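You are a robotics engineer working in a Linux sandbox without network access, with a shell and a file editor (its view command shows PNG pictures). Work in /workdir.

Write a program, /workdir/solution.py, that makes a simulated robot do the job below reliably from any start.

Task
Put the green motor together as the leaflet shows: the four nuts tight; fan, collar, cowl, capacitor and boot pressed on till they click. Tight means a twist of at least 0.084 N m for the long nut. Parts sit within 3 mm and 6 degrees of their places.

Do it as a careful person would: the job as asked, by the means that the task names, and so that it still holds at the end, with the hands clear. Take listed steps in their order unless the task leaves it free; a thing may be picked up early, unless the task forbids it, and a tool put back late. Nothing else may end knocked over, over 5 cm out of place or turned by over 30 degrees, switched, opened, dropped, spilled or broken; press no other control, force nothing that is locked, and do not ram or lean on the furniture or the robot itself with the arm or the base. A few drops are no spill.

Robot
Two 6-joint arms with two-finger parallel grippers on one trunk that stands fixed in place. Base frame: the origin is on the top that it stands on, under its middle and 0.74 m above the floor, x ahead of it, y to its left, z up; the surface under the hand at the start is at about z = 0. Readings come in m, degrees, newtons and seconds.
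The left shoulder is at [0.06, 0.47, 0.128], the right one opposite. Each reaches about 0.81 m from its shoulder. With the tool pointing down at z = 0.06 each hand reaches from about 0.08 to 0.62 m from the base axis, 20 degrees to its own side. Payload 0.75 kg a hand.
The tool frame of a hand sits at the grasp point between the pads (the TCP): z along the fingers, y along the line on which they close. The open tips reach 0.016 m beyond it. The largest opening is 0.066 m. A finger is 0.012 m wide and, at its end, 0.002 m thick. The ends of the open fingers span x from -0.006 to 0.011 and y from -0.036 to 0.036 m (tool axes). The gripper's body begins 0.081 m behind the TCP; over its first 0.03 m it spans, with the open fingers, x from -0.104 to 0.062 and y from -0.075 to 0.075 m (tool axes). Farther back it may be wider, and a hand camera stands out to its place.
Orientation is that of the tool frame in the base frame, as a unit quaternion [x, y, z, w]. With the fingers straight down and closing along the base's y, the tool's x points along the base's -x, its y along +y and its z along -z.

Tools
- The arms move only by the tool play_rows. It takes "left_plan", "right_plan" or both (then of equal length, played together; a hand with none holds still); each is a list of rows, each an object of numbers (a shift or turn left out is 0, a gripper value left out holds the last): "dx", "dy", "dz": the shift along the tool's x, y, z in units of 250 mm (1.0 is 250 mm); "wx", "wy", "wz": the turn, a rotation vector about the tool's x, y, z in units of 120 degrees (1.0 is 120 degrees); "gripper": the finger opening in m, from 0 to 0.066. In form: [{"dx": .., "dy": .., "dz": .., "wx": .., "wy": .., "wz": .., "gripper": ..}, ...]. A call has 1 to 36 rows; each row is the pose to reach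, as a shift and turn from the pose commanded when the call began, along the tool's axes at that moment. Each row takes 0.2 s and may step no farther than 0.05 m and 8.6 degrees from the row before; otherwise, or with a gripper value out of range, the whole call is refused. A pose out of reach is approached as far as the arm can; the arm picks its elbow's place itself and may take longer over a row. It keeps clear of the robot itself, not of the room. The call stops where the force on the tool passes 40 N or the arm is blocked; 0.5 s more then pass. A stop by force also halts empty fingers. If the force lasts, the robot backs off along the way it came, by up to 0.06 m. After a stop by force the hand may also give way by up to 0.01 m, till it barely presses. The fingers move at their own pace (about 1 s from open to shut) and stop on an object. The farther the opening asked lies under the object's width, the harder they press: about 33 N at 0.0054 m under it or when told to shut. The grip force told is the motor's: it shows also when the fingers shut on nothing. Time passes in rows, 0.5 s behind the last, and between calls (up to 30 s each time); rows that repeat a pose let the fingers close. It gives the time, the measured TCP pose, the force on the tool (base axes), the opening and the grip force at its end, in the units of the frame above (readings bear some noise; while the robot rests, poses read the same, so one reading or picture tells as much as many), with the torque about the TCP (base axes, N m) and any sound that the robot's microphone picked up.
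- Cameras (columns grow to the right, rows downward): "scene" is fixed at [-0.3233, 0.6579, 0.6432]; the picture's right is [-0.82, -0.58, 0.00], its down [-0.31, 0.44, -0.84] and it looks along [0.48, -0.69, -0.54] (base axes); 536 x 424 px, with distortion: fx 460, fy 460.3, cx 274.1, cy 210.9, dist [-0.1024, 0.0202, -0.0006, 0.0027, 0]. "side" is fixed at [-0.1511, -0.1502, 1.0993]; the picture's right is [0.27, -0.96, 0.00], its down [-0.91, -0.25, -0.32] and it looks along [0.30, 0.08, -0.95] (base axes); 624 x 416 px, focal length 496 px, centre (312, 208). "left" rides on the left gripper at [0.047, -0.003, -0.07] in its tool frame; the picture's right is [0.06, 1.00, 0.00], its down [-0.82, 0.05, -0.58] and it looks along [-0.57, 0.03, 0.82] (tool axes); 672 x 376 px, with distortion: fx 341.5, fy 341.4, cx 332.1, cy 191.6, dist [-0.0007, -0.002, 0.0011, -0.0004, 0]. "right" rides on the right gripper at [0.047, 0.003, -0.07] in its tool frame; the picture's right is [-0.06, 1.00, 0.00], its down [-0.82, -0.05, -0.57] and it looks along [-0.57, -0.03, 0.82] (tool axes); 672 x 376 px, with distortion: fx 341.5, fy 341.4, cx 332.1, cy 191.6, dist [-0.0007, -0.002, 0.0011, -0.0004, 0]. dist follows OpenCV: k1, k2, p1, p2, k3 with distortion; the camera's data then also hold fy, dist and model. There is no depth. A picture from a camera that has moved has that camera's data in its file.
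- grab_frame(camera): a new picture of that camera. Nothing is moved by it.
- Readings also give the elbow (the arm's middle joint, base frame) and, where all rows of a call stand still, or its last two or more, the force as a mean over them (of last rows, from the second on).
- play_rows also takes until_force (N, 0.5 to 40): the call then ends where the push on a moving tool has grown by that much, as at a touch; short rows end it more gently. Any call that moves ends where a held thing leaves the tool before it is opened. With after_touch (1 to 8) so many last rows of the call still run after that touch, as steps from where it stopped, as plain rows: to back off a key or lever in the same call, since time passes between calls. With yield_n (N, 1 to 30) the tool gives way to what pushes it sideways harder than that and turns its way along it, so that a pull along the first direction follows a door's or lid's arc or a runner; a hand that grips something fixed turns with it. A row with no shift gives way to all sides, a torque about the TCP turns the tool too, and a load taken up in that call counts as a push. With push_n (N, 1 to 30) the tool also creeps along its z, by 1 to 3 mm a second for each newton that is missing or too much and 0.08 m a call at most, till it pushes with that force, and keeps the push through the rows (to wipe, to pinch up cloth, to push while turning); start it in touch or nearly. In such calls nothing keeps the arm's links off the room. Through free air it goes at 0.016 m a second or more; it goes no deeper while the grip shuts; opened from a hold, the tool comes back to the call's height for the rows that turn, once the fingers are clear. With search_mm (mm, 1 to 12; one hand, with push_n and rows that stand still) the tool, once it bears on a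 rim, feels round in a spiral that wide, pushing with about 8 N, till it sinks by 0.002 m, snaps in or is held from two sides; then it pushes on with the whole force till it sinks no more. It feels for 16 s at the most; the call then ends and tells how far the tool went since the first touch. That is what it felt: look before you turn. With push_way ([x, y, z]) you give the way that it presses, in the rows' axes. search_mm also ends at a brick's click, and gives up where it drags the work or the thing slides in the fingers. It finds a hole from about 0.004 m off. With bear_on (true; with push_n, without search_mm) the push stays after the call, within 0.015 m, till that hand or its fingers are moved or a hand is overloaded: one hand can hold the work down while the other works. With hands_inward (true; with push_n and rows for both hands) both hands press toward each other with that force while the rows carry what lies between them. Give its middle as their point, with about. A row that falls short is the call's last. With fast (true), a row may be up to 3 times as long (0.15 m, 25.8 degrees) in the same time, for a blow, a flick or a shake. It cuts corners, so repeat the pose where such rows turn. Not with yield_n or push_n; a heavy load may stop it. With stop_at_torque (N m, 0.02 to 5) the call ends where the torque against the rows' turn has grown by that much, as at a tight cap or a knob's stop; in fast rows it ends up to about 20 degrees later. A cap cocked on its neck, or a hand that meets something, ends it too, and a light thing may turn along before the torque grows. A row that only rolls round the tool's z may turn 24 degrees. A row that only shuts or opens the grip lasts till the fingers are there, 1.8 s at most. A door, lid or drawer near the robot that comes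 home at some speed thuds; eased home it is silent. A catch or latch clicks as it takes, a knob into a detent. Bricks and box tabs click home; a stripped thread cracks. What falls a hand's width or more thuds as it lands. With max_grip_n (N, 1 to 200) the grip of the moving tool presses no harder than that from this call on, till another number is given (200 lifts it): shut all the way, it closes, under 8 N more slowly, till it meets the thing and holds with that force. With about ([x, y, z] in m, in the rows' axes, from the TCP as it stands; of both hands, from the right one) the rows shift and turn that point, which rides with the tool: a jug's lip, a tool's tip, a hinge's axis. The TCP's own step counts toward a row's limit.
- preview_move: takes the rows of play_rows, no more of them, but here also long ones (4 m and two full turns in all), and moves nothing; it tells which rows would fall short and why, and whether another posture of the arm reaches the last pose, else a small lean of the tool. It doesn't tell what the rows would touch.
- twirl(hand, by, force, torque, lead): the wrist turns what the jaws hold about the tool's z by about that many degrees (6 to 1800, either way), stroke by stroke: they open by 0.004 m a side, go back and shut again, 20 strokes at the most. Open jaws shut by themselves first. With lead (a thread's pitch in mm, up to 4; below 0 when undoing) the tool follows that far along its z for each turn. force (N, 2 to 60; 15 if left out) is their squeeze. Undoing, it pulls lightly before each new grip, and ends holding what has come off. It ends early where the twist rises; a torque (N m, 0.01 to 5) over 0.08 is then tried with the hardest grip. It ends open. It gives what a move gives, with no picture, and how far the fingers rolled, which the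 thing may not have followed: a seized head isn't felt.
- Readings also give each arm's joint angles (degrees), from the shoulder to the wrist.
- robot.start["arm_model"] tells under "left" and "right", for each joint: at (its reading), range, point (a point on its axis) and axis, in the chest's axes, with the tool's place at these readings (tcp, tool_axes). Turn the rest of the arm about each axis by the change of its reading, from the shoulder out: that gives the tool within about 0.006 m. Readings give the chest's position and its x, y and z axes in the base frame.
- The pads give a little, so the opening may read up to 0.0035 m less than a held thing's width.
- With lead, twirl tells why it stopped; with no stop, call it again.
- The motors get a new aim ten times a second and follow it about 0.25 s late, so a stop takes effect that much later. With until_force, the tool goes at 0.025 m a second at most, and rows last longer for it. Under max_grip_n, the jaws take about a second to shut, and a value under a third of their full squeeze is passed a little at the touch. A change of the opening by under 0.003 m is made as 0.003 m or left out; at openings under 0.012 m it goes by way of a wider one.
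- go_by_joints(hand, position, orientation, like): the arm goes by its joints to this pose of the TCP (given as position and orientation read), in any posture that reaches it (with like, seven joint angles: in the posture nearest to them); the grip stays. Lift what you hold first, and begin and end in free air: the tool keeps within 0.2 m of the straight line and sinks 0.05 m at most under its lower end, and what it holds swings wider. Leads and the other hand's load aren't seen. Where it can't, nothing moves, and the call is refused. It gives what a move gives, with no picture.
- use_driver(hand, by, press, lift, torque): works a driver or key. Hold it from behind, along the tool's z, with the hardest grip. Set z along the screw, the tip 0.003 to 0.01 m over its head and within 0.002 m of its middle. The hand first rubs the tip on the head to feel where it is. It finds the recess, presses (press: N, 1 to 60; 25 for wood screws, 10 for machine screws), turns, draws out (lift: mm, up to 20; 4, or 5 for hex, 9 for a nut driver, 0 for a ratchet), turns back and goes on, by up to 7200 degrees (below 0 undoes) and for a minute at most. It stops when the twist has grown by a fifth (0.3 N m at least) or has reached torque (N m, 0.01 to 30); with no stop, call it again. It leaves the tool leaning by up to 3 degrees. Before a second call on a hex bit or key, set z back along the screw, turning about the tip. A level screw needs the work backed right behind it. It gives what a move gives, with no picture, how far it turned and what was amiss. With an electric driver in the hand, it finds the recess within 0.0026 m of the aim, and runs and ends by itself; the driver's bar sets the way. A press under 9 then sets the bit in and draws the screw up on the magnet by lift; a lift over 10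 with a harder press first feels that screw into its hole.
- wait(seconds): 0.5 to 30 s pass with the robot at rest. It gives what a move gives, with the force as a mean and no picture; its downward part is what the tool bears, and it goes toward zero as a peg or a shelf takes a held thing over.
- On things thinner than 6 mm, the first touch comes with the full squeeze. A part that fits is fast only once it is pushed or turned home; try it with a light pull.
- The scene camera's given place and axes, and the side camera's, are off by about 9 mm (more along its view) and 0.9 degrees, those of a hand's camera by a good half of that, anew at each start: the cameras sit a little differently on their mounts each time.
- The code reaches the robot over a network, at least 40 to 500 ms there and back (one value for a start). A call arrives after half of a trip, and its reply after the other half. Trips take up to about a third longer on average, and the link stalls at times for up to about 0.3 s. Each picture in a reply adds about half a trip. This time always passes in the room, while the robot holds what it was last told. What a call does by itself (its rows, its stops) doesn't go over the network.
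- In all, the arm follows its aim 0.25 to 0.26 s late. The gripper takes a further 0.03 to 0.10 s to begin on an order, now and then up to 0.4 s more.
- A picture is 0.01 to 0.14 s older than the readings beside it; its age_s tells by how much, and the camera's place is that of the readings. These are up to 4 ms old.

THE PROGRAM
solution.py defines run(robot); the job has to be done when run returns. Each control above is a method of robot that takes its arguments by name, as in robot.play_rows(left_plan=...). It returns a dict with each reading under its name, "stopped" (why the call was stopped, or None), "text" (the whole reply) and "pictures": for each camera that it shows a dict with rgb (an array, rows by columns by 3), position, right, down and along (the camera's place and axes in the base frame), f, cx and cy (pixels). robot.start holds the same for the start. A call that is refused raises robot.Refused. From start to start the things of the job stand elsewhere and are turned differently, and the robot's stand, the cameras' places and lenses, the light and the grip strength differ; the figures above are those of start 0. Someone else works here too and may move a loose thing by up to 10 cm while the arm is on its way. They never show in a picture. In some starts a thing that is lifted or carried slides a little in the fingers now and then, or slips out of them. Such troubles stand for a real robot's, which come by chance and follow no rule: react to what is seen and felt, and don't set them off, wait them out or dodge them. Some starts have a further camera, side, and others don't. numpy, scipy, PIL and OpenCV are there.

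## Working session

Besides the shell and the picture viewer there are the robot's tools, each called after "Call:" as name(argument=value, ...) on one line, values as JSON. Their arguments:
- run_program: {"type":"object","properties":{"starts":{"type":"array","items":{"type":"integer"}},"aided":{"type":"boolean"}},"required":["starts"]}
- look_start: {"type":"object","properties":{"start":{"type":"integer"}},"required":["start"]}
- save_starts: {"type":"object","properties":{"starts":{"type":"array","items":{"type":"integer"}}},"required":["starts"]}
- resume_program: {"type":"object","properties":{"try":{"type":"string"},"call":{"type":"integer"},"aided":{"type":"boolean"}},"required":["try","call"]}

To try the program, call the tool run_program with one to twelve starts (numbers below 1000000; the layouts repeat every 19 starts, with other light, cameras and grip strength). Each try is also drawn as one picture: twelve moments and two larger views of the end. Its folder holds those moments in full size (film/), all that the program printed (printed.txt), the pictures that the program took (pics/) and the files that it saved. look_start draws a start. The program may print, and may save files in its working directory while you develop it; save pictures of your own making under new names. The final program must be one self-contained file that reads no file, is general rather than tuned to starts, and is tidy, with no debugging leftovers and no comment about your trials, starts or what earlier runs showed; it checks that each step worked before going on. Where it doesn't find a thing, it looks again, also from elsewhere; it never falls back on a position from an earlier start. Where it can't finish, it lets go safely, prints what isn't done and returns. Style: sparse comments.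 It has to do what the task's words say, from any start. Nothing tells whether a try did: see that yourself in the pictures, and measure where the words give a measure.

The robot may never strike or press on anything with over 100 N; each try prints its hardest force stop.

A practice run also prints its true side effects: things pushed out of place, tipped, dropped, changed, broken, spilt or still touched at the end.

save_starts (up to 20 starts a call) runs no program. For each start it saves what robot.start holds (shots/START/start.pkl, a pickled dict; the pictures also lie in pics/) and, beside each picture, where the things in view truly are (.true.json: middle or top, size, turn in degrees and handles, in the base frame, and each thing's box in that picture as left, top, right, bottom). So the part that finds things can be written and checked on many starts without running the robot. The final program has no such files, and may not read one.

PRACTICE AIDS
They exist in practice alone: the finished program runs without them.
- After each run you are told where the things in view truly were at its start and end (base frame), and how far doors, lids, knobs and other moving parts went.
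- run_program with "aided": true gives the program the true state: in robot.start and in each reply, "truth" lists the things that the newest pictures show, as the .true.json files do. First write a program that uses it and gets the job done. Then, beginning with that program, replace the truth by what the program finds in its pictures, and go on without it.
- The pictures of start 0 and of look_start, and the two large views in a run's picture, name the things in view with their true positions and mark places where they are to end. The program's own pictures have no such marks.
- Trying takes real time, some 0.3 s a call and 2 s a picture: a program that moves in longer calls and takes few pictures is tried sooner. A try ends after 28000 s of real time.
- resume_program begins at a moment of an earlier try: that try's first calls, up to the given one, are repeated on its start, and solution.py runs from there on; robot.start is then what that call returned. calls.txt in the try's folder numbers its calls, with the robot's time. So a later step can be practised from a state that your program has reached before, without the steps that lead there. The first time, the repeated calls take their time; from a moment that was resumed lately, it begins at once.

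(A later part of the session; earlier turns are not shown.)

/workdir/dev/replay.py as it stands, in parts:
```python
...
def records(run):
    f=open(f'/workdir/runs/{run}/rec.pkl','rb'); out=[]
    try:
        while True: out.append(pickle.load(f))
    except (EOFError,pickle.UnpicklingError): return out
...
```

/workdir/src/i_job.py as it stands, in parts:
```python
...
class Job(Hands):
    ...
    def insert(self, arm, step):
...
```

View /workdir/v/a.png

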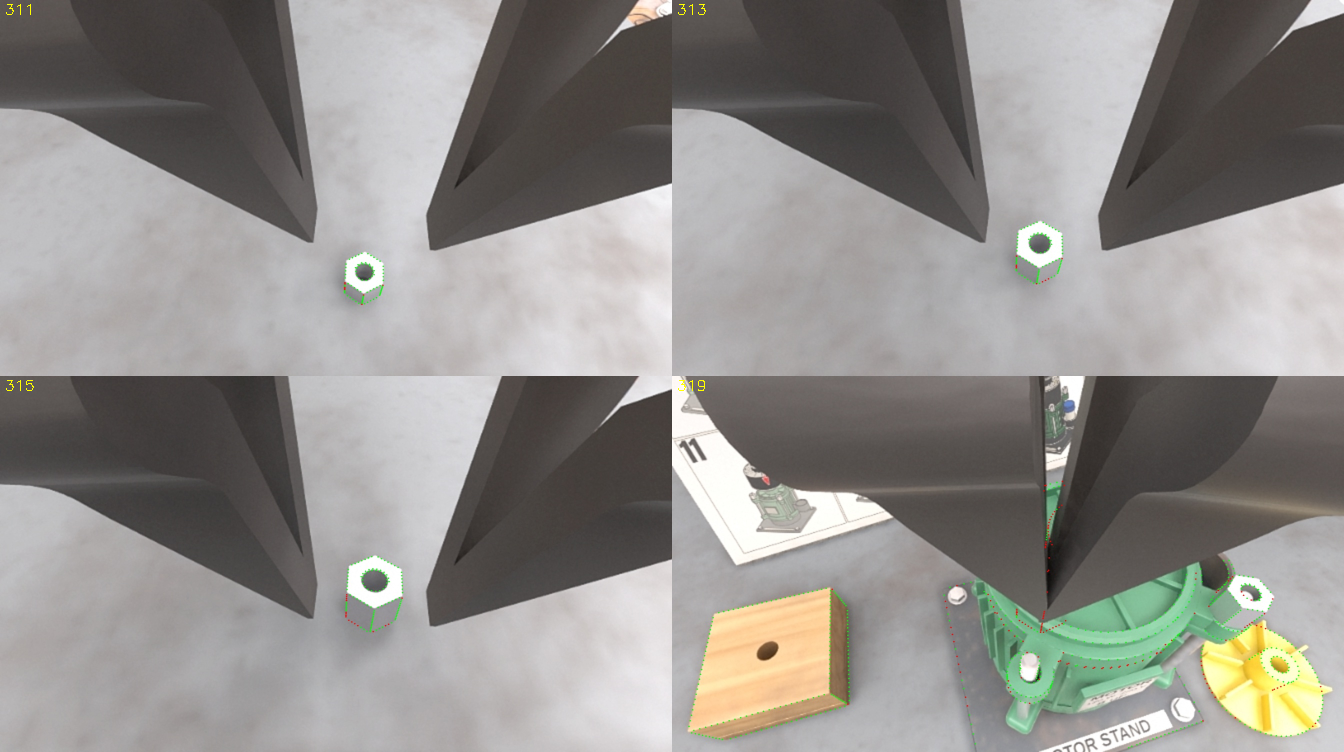

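```bash
cd /workdir; python - <<'E'
import sys,numpy as np; sys.path.insert(0,'/workdir/dev')
from replay import *
np.set_printoptions(precision=1,suppress=True,linewidth=200)
r=records('014_start0')
for i,(n,k,d) in enumerate(r[1:],173):
    if 304<=i<=318:
        if n=='play_rows': print(i,n,len(k['left_plan']),np.array(d['left_position'])*1000,d['left_joint angles'],d['left_grip_width'],d['left_finger_force'],d['left_contact_force'],d.get('heard'),d['clock'])
        elif n=='grab_frame': print(i,[(t['centre'],t['tilt']) for t in d.get('truth',[]) if 'nut' in t['name']])
E
for s in 3 10; do grep -v "settle\|route\|reply\|view" /tmp/fake$s/log.txt | grep -B5 Traceback | cut -c1-200; done
```

```text
304 play_rows 6 [102.7 325.7  44.9] [78.1, -28.0, 0.0, 154.1, -4.2, 55.1, 43.5] 0.0292 0.0 [-0.2, -0.1, 0.8] None 504.2
305 [([0.18, 0.02, 0.122], 0), ([0.1, -0.06, 0.122], 0), ([-0.03, 0.096, 0.007], 0), ([0.091, 0.324, 0.007], 0)]
306 play_rows 5 [102.  325.6  33.6] [77.8, -26.0, 0.0, 155.5, -3.8, 51.6, 42.7] 0.0292 0.1 [-0.8, -0.4, 1.4] None 505.9
310 play_rows 12 [103.3 326.   69.1] [78.1, -32.3, 0.0, 151.2, -4.2, 62.0, -17.3] 0.0292 0.1 [0.0, -0.3, -2.5] None 509.2
311 [([0.18, 0.02, 0.122], 0), ([0.1, -0.06, 0.122], 0), ([-0.03, 0.096, 0.007], 0), ([0.091, 0.324, 0.007], 0)]
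312 play_rows 5 [102.2 325.8  45.2] [78.1, -28.8, 0.0, 154.5, -4.1, 54.9, -17.5] 0.0292 0.1 [0.2, 0.0, 1.4] None 511.1
313 [([0.18, 0.02, 0.122], 0), ([0.1, -0.06, 0.122], 0), ([-0.03, 0.096, 0.007], 0), ([0.091, 0.324, 0.007], 0)]
314 play_rows 5 [101.5 325.8  23.7] [77.9, -24.3, 0.0, 156.9, -4.0, 48.2, -17.8] 0.0292 0.0 [1.0, 0.7, 2.0] None 512.9
315 [([0.18, 0.02, 0.122], 0), ([0.1, -0.06, 0.122], 0), ([-0.03, 0.096, 0.007], 0), ([0.091, 0.324, 0.007], 0)]
316 play_rows 1 [101.3 326.3  22.8] [77.9, -24.1, 0.0, 156.9, -4.0, 48.1, -17.7] 0.0119 33.5 [-1.1, -0.6, 5.2] None 514.3
317 play_rows 6 [102.3 327.3  53.6] [77.7, -30.2, 0.0, 153.4, -3.8, 57.7, -18.2] 0.0 25.1 [-0.7, 0.1, -0.4] None 516.0
318 play_rows 15 [116.4  16.7 169.5] [84.7, 20.3, 0.0, 73.5, -4.1, 86.9, 64.6] 0.0 25.1 [-0.6, 4.1, -1.8] None 520.2
[177 289s] tighten 0.2 61.4 12.0
[181 293s] placed nut [ 39.6 -39.6 114.8   0.    0.  -19. ]
[181 293s] ===== dust seal
[188 293s] plan dust seal right 4.9 [ 131. -221.    0.] tilt 10.0 [ 74.52  -7.82 144.26  -1.1   33.59   4.39]
[192 302s] closed dust seal 19.0 0.0 [ 3.02 -0.04 18.15]
[193 303s] Traceback (most recent call last):
[36 67s] placed slinger [   0.     0.   105.5   -0.    -0.  -120. ]
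[36 67s] ===== bearing
[36 67s] TROUBLE the bearing is out of reach
[36 67s] TROUBLE the bearing is out of reach
[36 67s] TROUBLE the bearing is out of reach
[36 67s] Traceback (most recent call last):
```

```bash
cd /workdir; ls; ls src dev runs; wc -l src/*.py
```

```text
__pycache__
dev
pics
runs
shots
solution.py
src
start0
v
dev:
ba.py
ba004.pkl
ba2.py
build.py
cam.py
crop.py
crops.py
e1.py
e2.py
e3.py
e4.py
ed.py
fake.py
fing.py
fing2.py
jlog.py
kfit.py
kin.py
lagfit.py
lg.sh
lib.py
lib0.py
load.py
mont.py
ortho.py
p1.py
replay.py
s1.py
s2.py
s3.py
s4.py
s5.py
shape.py
stiff.py
t.py
tab.py
tracks.pkl
tri.py
x1.py
x2.py
x3.py
x4.py

runs:
002_start1
003_start0
004_start0
005_start0
005_start14
005_start2
005_start7
006_start0
006_start14
007_start0
007_start1
007_start2
007_start7
008_start1
009_start0
009_start2
010_start0
010_start2
011_start0
012_start0
013_start0
014_start0

src:
a_base.py
b_shapes.py
c_parts.py
d_view.py
e_world.py
f_arm.py
g_scene.py
h_hand.py
i_job.py
z_dev.py
  177 src/a_base.py
  160 src/b_shapes.py
  129 src/c_parts.py
  254 src/d_view.py
  258 src/e_world.py
  284 src/f_arm.py
  255 src/g_scene.py
  167 src/h_hand.py
  233 src/i_job.py
   81 src/z_dev.py
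 1998 total
```

```bash
cd /workdir; cat src/a_base.py src/b_shapes.py src/c_parts.py
```

```text
"""Puts the green motor together with two arms and their hand cameras.

Lengths are in mm and angles in degrees; poses are 4 x 4 matrices in the base frame.
"""
import copy
import heapq
import itertools
from contextlib import contextmanager
from functools import cached_property, lru_cache

import cv2
import numpy as np
from scipy.spatial import ConvexHull, cKDTree
from scipy.spatial.transform import Rotation

cv2.setNumThreads(1)
norm = np.linalg.norm
UP = np.array([0.0, 0.0, 1.0])
SIDES = ("left", "right")


class Trouble(Exception):
    """A step that could not be done."""


# ---------------------------------------------------------------- geometry

def unit(v):
    v = np.asarray(v, float)
    return v / np.maximum(norm(v, axis=-1, keepdims=True), 1e-12)


def turn(vector):
    return cv2.Rodrigues(np.radians(np.asarray(vector, float)))[0]


def turn_of(matrix):
    return np.degrees(Rotation.from_matrix(matrix).as_rotvec())


def rx(angle):
    c, s = np.cos(np.radians(angle)), np.sin(np.radians(angle))
    return np.array([[1, 0, 0], [0, c, -s], [0, s, c]])


def ry(angle):
    c, s = np.cos(np.radians(angle)), np.sin(np.radians(angle))
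    return np.array([[c, 0, s], [0, 1, 0], [-s, 0, c]])


def rz(angle):
    c, s = np.cos(np.radians(angle)), np.sin(np.radians(angle))
    return np.array([[c, -s, 0], [s, c, 0], [0, 0, 1]])


def pose(place=(0, 0, 0), axes=None):
    matrix = np.eye(4)
    matrix[:3, 3] = place
    if axes is not None:
        matrix[:3, :3] = axes
    return matrix


def inverse(matrix):
    return pose(-matrix[:3, :3].T @ matrix[:3, 3], matrix[:3, :3].T)


def carry(matrix, points):
    return np.asarray(points, float) @ matrix[:3, :3].T + matrix[:3, 3]


def shifted(matrix, by):
    return pose(matrix[:3, 3] + by, matrix[:3, :3])


def nudged(matrix, step):
    """The pose after a shift and a turn, both in its own axes."""
    return matrix @ pose(step[:3], turn(step[3:]))


def step_between(start, end):
    relative = inverse(start) @ end
    return np.r_[relative[:3, 3], turn_of(relative[:3, :3])]


def cross_matrix(v):
    return np.array([[0, -v[2], v[1]], [v[2], 0, -v[0]], [-v[1], v[0], 0]])


def transfer(matrix):
    """Maps a small step in a frame's axes to the same motion in its parent's axes."""
    axes = matrix[:3, :3]
    out = np.zeros((6, 6))
    out[:3, :3] = out[3:, 3:] = axes
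    out[:3, 3:] = np.radians(cross_matrix(matrix[:3, 3]) @ axes)
    return out


def heading(v):
    return np.degrees(np.arctan2(v[1], v[0]))


def wrap(angle, period=360.0):
    return (angle + period / 2) % period - period / 2


def lean_of(matrix):
    return np.degrees(np.arccos(np.clip(matrix[2, 2], -1, 1)))


def around(radius, angles, z=0.0):
    a = np.radians(np.asarray(angles, float))
    return np.stack([radius * np.cos(a), radius * np.sin(a), z + 0 * a], -1)


# ---------------------------------------------------------------- kinematics

UPPER_ARM = np.array([59.55, 0.0, 300.0])
FOREARM = 300.0
HAND = 199.7
LIMITS = np.array([[-175, 175], [-104, 70], [2, 178], [-175, 175], [-105, 126], [-175, 175.0]])
TOOL_AXES = np.array([[0.0, 0, 1], [0, 1, 0], [-1, 0, 0]])
DOWN = np.diag([-1.0, 1.0, -1.0])


class Chain:
    """The joints of one arm."""

    def __init__(self, shoulder, mirrored):
        self.shoulder = np.asarray(shoulder, float)
        self.sign = -1.0 if mirrored else 1.0

    def frames(self, q):
        m = self.sign
        waist = rz(m * q[0])
        elbow = self.shoulder + waist @ ry(q[1]) @ UPPER_ARM
        forearm = waist @ ry(q[1] + q[2] - 90)
        wrist = elbow + FOREARM * forearm[:, 0]
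        hand = forearm @ rx(m * q[3]) @ ry(q[4])
        tool = pose(wrist + HAND * hand[:, 0], hand @ rx(m * q[5]) @ TOOL_AXES)
        points = np.array([self.shoulder, self.shoulder, elbow, wrist, wrist, wrist])
        axes = np.array([m * UP, waist[:, 1], waist[:, 1], m * forearm[:, 0], hand[:, 1], m * hand[:, 0]])
        return tool, points, axes

    def tool(self, q):
        return self.frames(q)[0]

    def jacobian(self, q):
        """Shift and turn of the tool, in base axes, for one degree of each joint."""
        tool, points, axes = self.frames(q)
        return np.hstack([np.radians(np.cross(axes, tool[:3, 3] - points)), axes]).T

    def moments(self, q, load=0.0):
        """What gravity asks of each joint, in N m, with that many kg in the hand."""
        tool, points, axes = self.frames(q)
        out = np.zeros(6)
        for mass, place, count in ((0.9, points[2], 2), (1.1, points[3], 3), (0.5 + load, tool[:3, 3], 6)):
            lever = place - points[:count]
            out[:count] += 9.81e-3 * mass * (lever[:, 0] * axes[:count, 1] - lever[:, 1] * axes[:count, 0])
        return out

    def joints(self, tool):
        """Elbow-up joint angles for a pose; beyond its reach the arm is just stretched."""
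        wrist = tool[:3, 3] - HAND * tool[:3, 2] - self.shoulder
        upper = norm(UPPER_ARM)
        span = np.clip(norm(wrist), 20.0, upper + FOREARM - 1e-6)
        rise = np.degrees(np.arctan2(wrist[2], norm(wrist[:2])))
        a = np.degrees(np.arccos((upper ** 2 + span ** 2 - FOREARM ** 2) / (2 * upper * span)))
        b = np.degrees(np.arccos((FOREARM ** 2 + span ** 2 - upper ** 2) / (2 * FOREARM * span)))
        waist = heading(wrist)
        lift = 90 - rise - a - heading(UPPER_ARM[[2, 0]])
        rest = (rz(waist) @ ry(b - rise)).T @ tool[:3, :3] @ TOOL_AXES.T
        bend = np.degrees(np.arccos(np.clip(rest[0, 0], -1, 1)))
        twist = heading([-rest[2, 0], rest[1, 0]])
        roll = heading([rest[0, 2], rest[0, 1]])
        m = self.sign
        return np.array([m * waist, lift, b - rise - lift + 90, m * twist, bend, m * roll])


# ---------------------------------------------------------------- shapes

class Lathe:
    """A turned solid. The profile runs from below outward, up and back inward.

    Corners that carry a third value show as a line even where they are no outline.
    """

    def __init__(self, *profile, at=(0, 0), seen=True):
        self.at = np.array([at[0], at[1], 0.0])
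        self.corners = np.array([p[:2] for p in profile], float)
        self.sharp = np.array([len(p) > 2 for p in profile])
        self.runs = np.roll(self.corners, -1, 0) - self.corners
        self.normals = unit(self.runs[:, ::-1] * [1, -1])
        self.hull = np.vstack([around(r, range(0, 360, 15), z) for r, z in self.corners]) + self.at
        self.seen = seen

    def lines(self, eye, gap):
        """Points, tangents and outward directions of what the eye would see as lines."""
        eye = eye - self.at
        found = []
        for i, (r, z) in enumerate(self.corners):
            before, after = self.normals[i - 1], self.normals[i]
            if r > 0:
                angles = np.linspace(0, 360, int(np.clip(2 * np.pi * r / gap, 14, 90)), endpoint=False)
                out = around(1, angles)
                facing = [n[0] * (out @ eye - r) + n[1] * (eye[2] - z) > 0 for n in (before, after)]
                keep = facing[0] | facing[1] if self.sharp[i] else facing[0] ^ facing[1]
                middle = unit(before + after)
                found.append([(r * out + z * UP)[keep], around(1, angles + 90)[keep],
                              (middle[0] * out + middle[1] * UP)[keep]])
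            length = norm(self.runs[i])
            if after[0] > 0.2 and length > 1.2 * gap:
                cosine = (r - after[1] * (eye[2] - z) / after[0]) / max(norm(eye[:2]), 1e-6)
                if abs(cosine) < 1:
                    count = int(min(length / gap, 24))
                    along = self.corners[i] + np.outer((np.arange(count) + 0.5) / count, self.runs[i])
                    for way in (-1, 1):
                        out = around(1, heading(eye) + way * np.degrees(np.arccos(cosine)))
                        basis = np.array([out, UP])
                        found.append([along @ basis, np.tile(unit(self.runs[i]) @ basis, (count, 1)),
                                      np.tile(after @ basis, (count, 1))])
        points, tangents, outward = (np.vstack(column) for column in zip(*found))
        return points + self.at, tangents, outward

    def hides(self, points, eye):
        p, d = (points - self.at)[:, None], (eye - points)[:, None]
        (r, z), (dr, dz) = self.corners.T, self.runs.T
        dz = np.where(dz == 0, 1e-3, dz)
        u, v = (p[..., 2] - z) / dz, d[..., 2] / dz
        r0, r1 = r + u * dr, v * dr
        a = (d[..., :2] ** 2).sum(-1) - r1 ** 2
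        b = (d[..., :2] * p[..., :2]).sum(-1) - r0 * r1
        square = b * b - a * ((p[..., :2] ** 2).sum(-1) - r0 ** 2)
        hit = np.zeros(square.shape, bool)
        for way in (-1, 1):
            t = (way * np.sqrt(np.abs(square)) - b) / np.where(a == 0, 1e-9, a)
            hit |= (square > 0) & (t > 0) & (t < 1) & (np.abs(u + t * v - 0.5) <= 0.5)
        return hit.any(1)

    def skin(self, gap):
        rings = []
        for corner, run in zip(self.corners, self.runs):
            for share in np.linspace(0, 1, int(norm(run) / gap) + 1, endpoint=False):
                r, z = corner + share * run
                rings.append(around(r, np.linspace(0, 360, int(6.3 * r / gap) + 3, endpoint=False), z))
        return np.vstack(rings) + self.at


class Block:
    """A convex solid, given by its corners."""

    def __init__(self, corners, seen=True):
        hull = ConvexHull(np.asarray(corners, float))
        self.corners = hull.points[hull.vertices]
        self.faces = hull.points[hull.simplices]
        self.planes = np.unique(hull.equations.round(6), axis=0)
        share = np.linspace(0, 1, 12)[:, None, None, None]
        self.hull = (share * self.faces + (1 - share) * np.roll(self.faces, 1, 1)).reshape(-1, 3)
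        self.edges = []
        for i, neighbours in enumerate(hull.neighbors):
            for k, j in enumerate(neighbours):
                if j > i and hull.equations[i, :3] @ hull.equations[j, :3] < 0.999:
                    ends = hull.points[np.delete(hull.simplices[i], k)]
                    self.edges.append((ends, hull.equations[[i, j]]))
        self.seen = seen

    def lines(self, eye, gap):
        found = [[np.zeros((0, 3))] * 3]
        for (start, end), planes in self.edges:
            if (planes[:, :3] @ eye + planes[:, 3] > 0).any():
                count = int(min(norm(end - start) / gap, 24))
                share = (np.arange(count) + 1) / (count + 1)
                found.append([start + np.outer(share, end - start), np.tile(unit(end - start), (count, 1)),
                              np.tile(unit(planes[:, :3].sum(0)), (count, 1))])
        return tuple(np.vstack(column) for column in zip(*found))

    def hides(self, points, eye):
        height = points @ self.planes[:, :3].T + self.planes[:, 3]
        slope = (eye - points) @ self.planes[:, :3].T
        t = -height / np.where(slope == 0, 1e-9, slope)
        return np.where(slope < 0, t, 0).max(1).clip(0) < np.where(slope >= 0, t, 1).min(1).clip(None, 1)

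    def skin(self, gap):
        points = []
        for a, b, c in self.faces:
            count = int(max(norm(a - b), norm(b - c), norm(c - a)) / gap) + 1
            u, v = np.triu_indices(count + 1)
            points.append(a + np.outer(v / count, b - a) + np.outer(u / count, c - b))
        return np.vstack(points)

    def distance(self, points):
        return (self.planes[:, :3] @ points.T + self.planes[:, 3:]).max(0)


class Wire:
    """Straight lines that hide nothing."""
    seen = True

    def __init__(self, corners, pairs):
        share = np.linspace(0.08, 0.85, 12)
        self.points = np.vstack([corners[a] + np.outer(share, corners[b] - corners[a]) for a, b in pairs])
        self.tangents = np.repeat([unit(corners[b] - corners[a]) for a, b in pairs], len(share), 0)
        self.outward = unit(self.points - corners.mean(0))

    def lines(self, eye, gap):
        return self.points, self.tangents, self.outward

    def hides(self, points, eye):
        return np.zeros(len(points), bool)


def prism(corners, low, high, seen=True):
    return Block([(x, y, z) for x, y, *_ in corners for z in (low, high)], seen)


def box(half_x, half_y, low, high, seen=True):
    return prism([(a * half_x, b * half_y) for a in (-1, 1) for b in (-1, 1)], low, high, seen)


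def outline(solids, eye, gap):
    """The lines of these solids that they do not hide themselves."""
    found = [s.lines(eye, gap) for s in solids if s.seen]
    points, tangents, outward = (np.vstack(column) for column in zip(*found))
    keep = ~hidden(solids, points + 0.15 * outward, eye)
    return points[keep], tangents[keep], outward[keep]


def hidden(solids, points, eye):
    out = np.zeros(len(points), bool)
    for solid in solids:
        out |= solid.hides(points, eye)
    return out


def cloud(solids, gap):
    points = np.vstack([solid.skin(gap) for solid in solids])
    return points[np.unique(np.rint(points / (0.7 * gap)), axis=0, return_index=True)[1]]


# ---------------------------------------------------------------- the hand and the parts

SHARP = 1
PAD = 3.5
TIP = 16.0
STUD_RADIUS = 56.0
STUD_ANGLES = (45, 135, 225, 315)
STUD_TOP = 125.5
RIM_TOP = 105.5
CUP_RADIUS = 73.0
CUP_TOP = 73.3
CUP_FLOOR = 51.0
ROTOR_HOME = 14.0
SHAFT_TOP = 179.0


@lru_cache
def fingers(width):
    """What the two fingers fill at this opening, in the tool's frame."""
    blade = [(-1.6, 0, 16), (8.8, 0, 16), (-1.6, 2, 16), (8.8, 2, 16), (17, 4, -30), (17, 23.5, -30),
             (-20.2, 5.1, -35), (-20.2, 24, -35)]
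    root = [(x, y, z) for x in (-22, 18) for y, z in ((5, -30), (24, -30), (42, -66), (42, -81), (5, -81))]
    return [Block([(x, way * (y + width / 2), z) for x, y, z in part]) for part in (blade, root) for way in (-1, 1)]


def finger_edges(width):
    """Thin slices whose outlines are those of the fingers' ends."""
    face = [(8.8, 0, 16), (-1.6, 0, 16), (15.2, 18.4, -20), (-20.2, 5.1, -35)]
    return [Wire(np.array(face) * [1, way, 1] + [0, way * width / 2, 0], ((0, 1), (0, 2), (1, 3))) for way in (-1, 1)]


def cuboid(xs, ys, zs):
    return Block(list(itertools.product(xs, ys, zs)))


BODY = [cuboid((-34, 34), (-76, 76), (-130, -81)), cuboid((0, 70), (-26, 26), (-111, -62)),
        cuboid((-110, 0), (-36, 36), (-180, -84)), cuboid((-45, 62), (-55, 55), (-235, -110))]
MAST = [Lathe((0, 0), (50, 0), (50, 46), (43, 48), (43, 72), (35, 75), (35, 120), (0, 120)),
        Block([p + c for p in around(28, range(0, 360, 45)) for c in ([0, 0, 100], [-160, 0, 565])])]
PEDESTAL = [Lathe((0, 0), (105, 0), (105, 8), (70, 10), (70, 85), (58, 88), (58, 165), (0, 165))]


class Kind:
    """A sort of thing, with its origin under its middle.

    paint lists coloured bands as (colour, inner radius, outer radius, height); width is what the
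    fingers close on, tips the height at which their ends do it, and period the turn after which
    it looks the same (0 if it is round).
    """

    def __init__(self, name, solids, paint, width=0.0, tips=0.0, period=0, mass=0.0, gap=6.0, pad=PAD, tilt=5):
        self.name, self.solids, self.paint, self.width, self.tips = name, solids, paint, width, tips
        self.period, self.mass, self.pad, self.tilt = period, mass, pad, tilt
        self.spots = [(colour, np.vstack([around(r, range(0, 360, 24), z) for r in np.linspace(inner, outer, 3)]))
                      for colour, inner, outer, z in paint]
        self.cloud = cloud(solids, gap)
        self.height = self.cloud[:, 2].max()
        self.radius = norm(self.cloud[:, :2], axis=1).max()
        self.middle = (self.cloud[:, 2].min() + self.height) / 2 * UP
        self.size = norm(self.cloud - self.middle, axis=1).max()


def ring(radius, height, edge=0.5, hole=5.2, mouth=0.7):
    return Lathe((hole, 0), (radius, 0), (radius, height - edge, SHARP), (radius - edge, height),
                 (hole + mouth, height, SHARP), (hole, height - mouth))


def lug(angle, start, half, low, high):
    corners = np.array([(x, y, 0) for x in (start, STUD_RADIUS - 2) for y in (-half, half)])
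    return prism(corners @ rz(angle).T, low, high + 0.3, seen=False)


def housing_solids():
    solids = [Lathe((23.1, 30), (45.3, 30), (45.3, RIM_TOP, SHARP), (40.1, RIM_TOP, SHARP), (40.1, 94.8),
                    (23.1, 94.8, SHARP)),
              Lathe((0, 6), (36, 6), (36, 28), (50, 28), (50, 99), (46, 99), (46, 92), (22, 92), (22, 34), (0, 34),
                    seen=False),
              Lathe((28, 94), (38, 94), (38, 104), (28, 104), seen=False),
              box(67.5, 67.5, 0, 6.2)]
    for angle in STUD_ANGLES:
        at = around(STUD_RADIUS, angle)
        solids.append(Lathe((0, RIM_TOP), (3, RIM_TOP), (3, STUD_TOP - 0.6), (2.4, STUD_TOP), (0, STUD_TOP), at=at))
        solids.append(Lathe((0, 28), (7, 28), (7, 38), (3, 38), (3, 97), (7, 97), (7, RIM_TOP), (0, RIM_TOP),
                            at=at, seen=False))
        solids.append(lug(angle, 43, 6.5, 97, RIM_TOP))
    return solids


def shield_solids():
    solids = [Lathe((13, 0), (44.9, 0), (44.9, 8.4, SHARP), (40.8, 8.4), (40.8, 12.8, SHARP), (39.8, 13.8),
                    (37, 13.8, SHARP), (37, 9), (18.8, 9), (18.8, 23.2, SHARP), (18, 24), (5.9, 24, SHARP),
                    (5.9, 18.2), (13, 18.2))]
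    for angle in STUD_ANGLES:
        solids.append(Lathe((3.55, 0), (7.85, 0), (7.85, 8.3, SHARP), (7.35, 8.8), (3.55, 8.8, SHARP),
                            at=around(STUD_RADIUS, angle)))
        solids.append(lug(angle, 42, 6.5, 0, 8.4))
    return solids


HOUSING = Kind("housing", housing_solids(), [("copper", 29, 36, 104), ("green", 41.5, 44, RIM_TOP)], period=90)
CUP = Kind("cup", [Lathe((0, 48.3), (18.8, 48.3), (18.8, CUP_TOP, SHARP), (15.7, CUP_TOP, SHARP), (15.7, CUP_FLOOR),
                         (0, CUP_FLOOR))], [])
BLOCK = Kind("block", [box(36, 36, 0, 29.5)], [("wood", 16, 33, 29.5)], period=90)
LEAFLET = Kind("leaflet", [Block([(x, y, z) for y in (-210, 210) for x, z in ((0, 0), (135, 265), (138, 263), (3, 0))]),
                           prism([(3, -210), (3, 210), (193, -210), (193, 210)], 0, 2)], [], gap=14)
ROTOR = Kind("rotor", [Lathe((0, 0), (5, 0), (5, 21), (13, 21), (13, 29), (7, 29), (7, 31), (19.7, 31),
                             (22.5, 36.5, SHARP), (22.5, 78.5, SHARP), (19.7, 84.3, SHARP), (7, 84.3),
                             (7, 91.5, SHARP), (5, 91.5), (5, 164), (4, 165), (0, 165))],
             [("grey", 9, 18, 84.3)], 10, 115, mass=0.8)
SLINGER = Kind("slinger", [Lathe((5.2, 0), (15, 0), (15, 6, SHARP), (13.2, 8), (5.2, 8, SHARP))], [("white", 8.3, 12, 8)], 30, 2)
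BEARING = Kind("bearing", [Lathe((5.1, 0), (13, 0), (13, 8, SHARP), (10.8, 8, SHARP), (7.3, 8, SHARP),
                                 (5.1, 8, SHARP))], [("pink", 8.3, 9.8, 8), ("grey", 11.8, 12.2, 8)], 26, 2)
SHIELD = Kind("end shield", shield_solids(), [("green", 8, 17, 24), ("green", 21, 35, 9)], 37.5, 15, period=90, mass=0.1)
NUT = Kind("nut", [prism(around(7.68, range(30, 390, 60)), 0, 14.2),
                   Lathe((3, 0), (3.5, 0), (3.5, 14.19), (3, 14.3, SHARP))], [("steel", 4.2, 5.6, 14)], 13, 6.5, period=60, pad=0.5)
SEAL = Kind("dust seal", [ring(10, 8, 0.8)], [("black", 6.5, 8.8, 8)], 20, 2)
SPACER = Kind("spacer", [ring(8, 8, 0.4)], [("brass", 5.8, 7.4, 8)], 16, 2)
FAN = Kind("fan", [Lathe((5.2, 0), (37, 0), (37, 2.4), (10.8, 2.4), (10.8, 22, SHARP), (5.2, 22, SHARP))],
           [("yellow", 13, 34, 2.4)], 21.6, 13)
COLLAR = Kind("collar", [ring(8.5, 9, 0.5)], [("red", 6, 7.8, 9)], 17, 2.5)
COWL = Kind("cowl", [Lathe((42.5, 0), (44, 0), (44, 49.2, SHARP), (42.8, 50.3), (41.5, 50.3, SHARP), (41.5, 48.3)),
                     Lathe((0, 48), (21.6, 48), (21.6, 66.6, SHARP), (19.7, 68.5), (0, 68.5)),
                     Lathe((0, 47), (42, 47), (42, 49), (0, 49), seen=False)],
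            [("black", 23, 41, 49.5)], 43, 57, mass=0.08)
CAPACITOR = Kind("capacitor", [Lathe((0, 0), (15, 0), (15, 54.3, SHARP), (13.3, 56), (0, 56))],
                 [("white", 0, 12, 56)], 30, 42, mass=0.05)
BOOT = Kind("boot", [Lathe((0, 0), (18, 0), (18, 13.3, SHARP), (16.3, 15), (0, 15))], [("blue", 0, 15, 15)], 36, 5)
```

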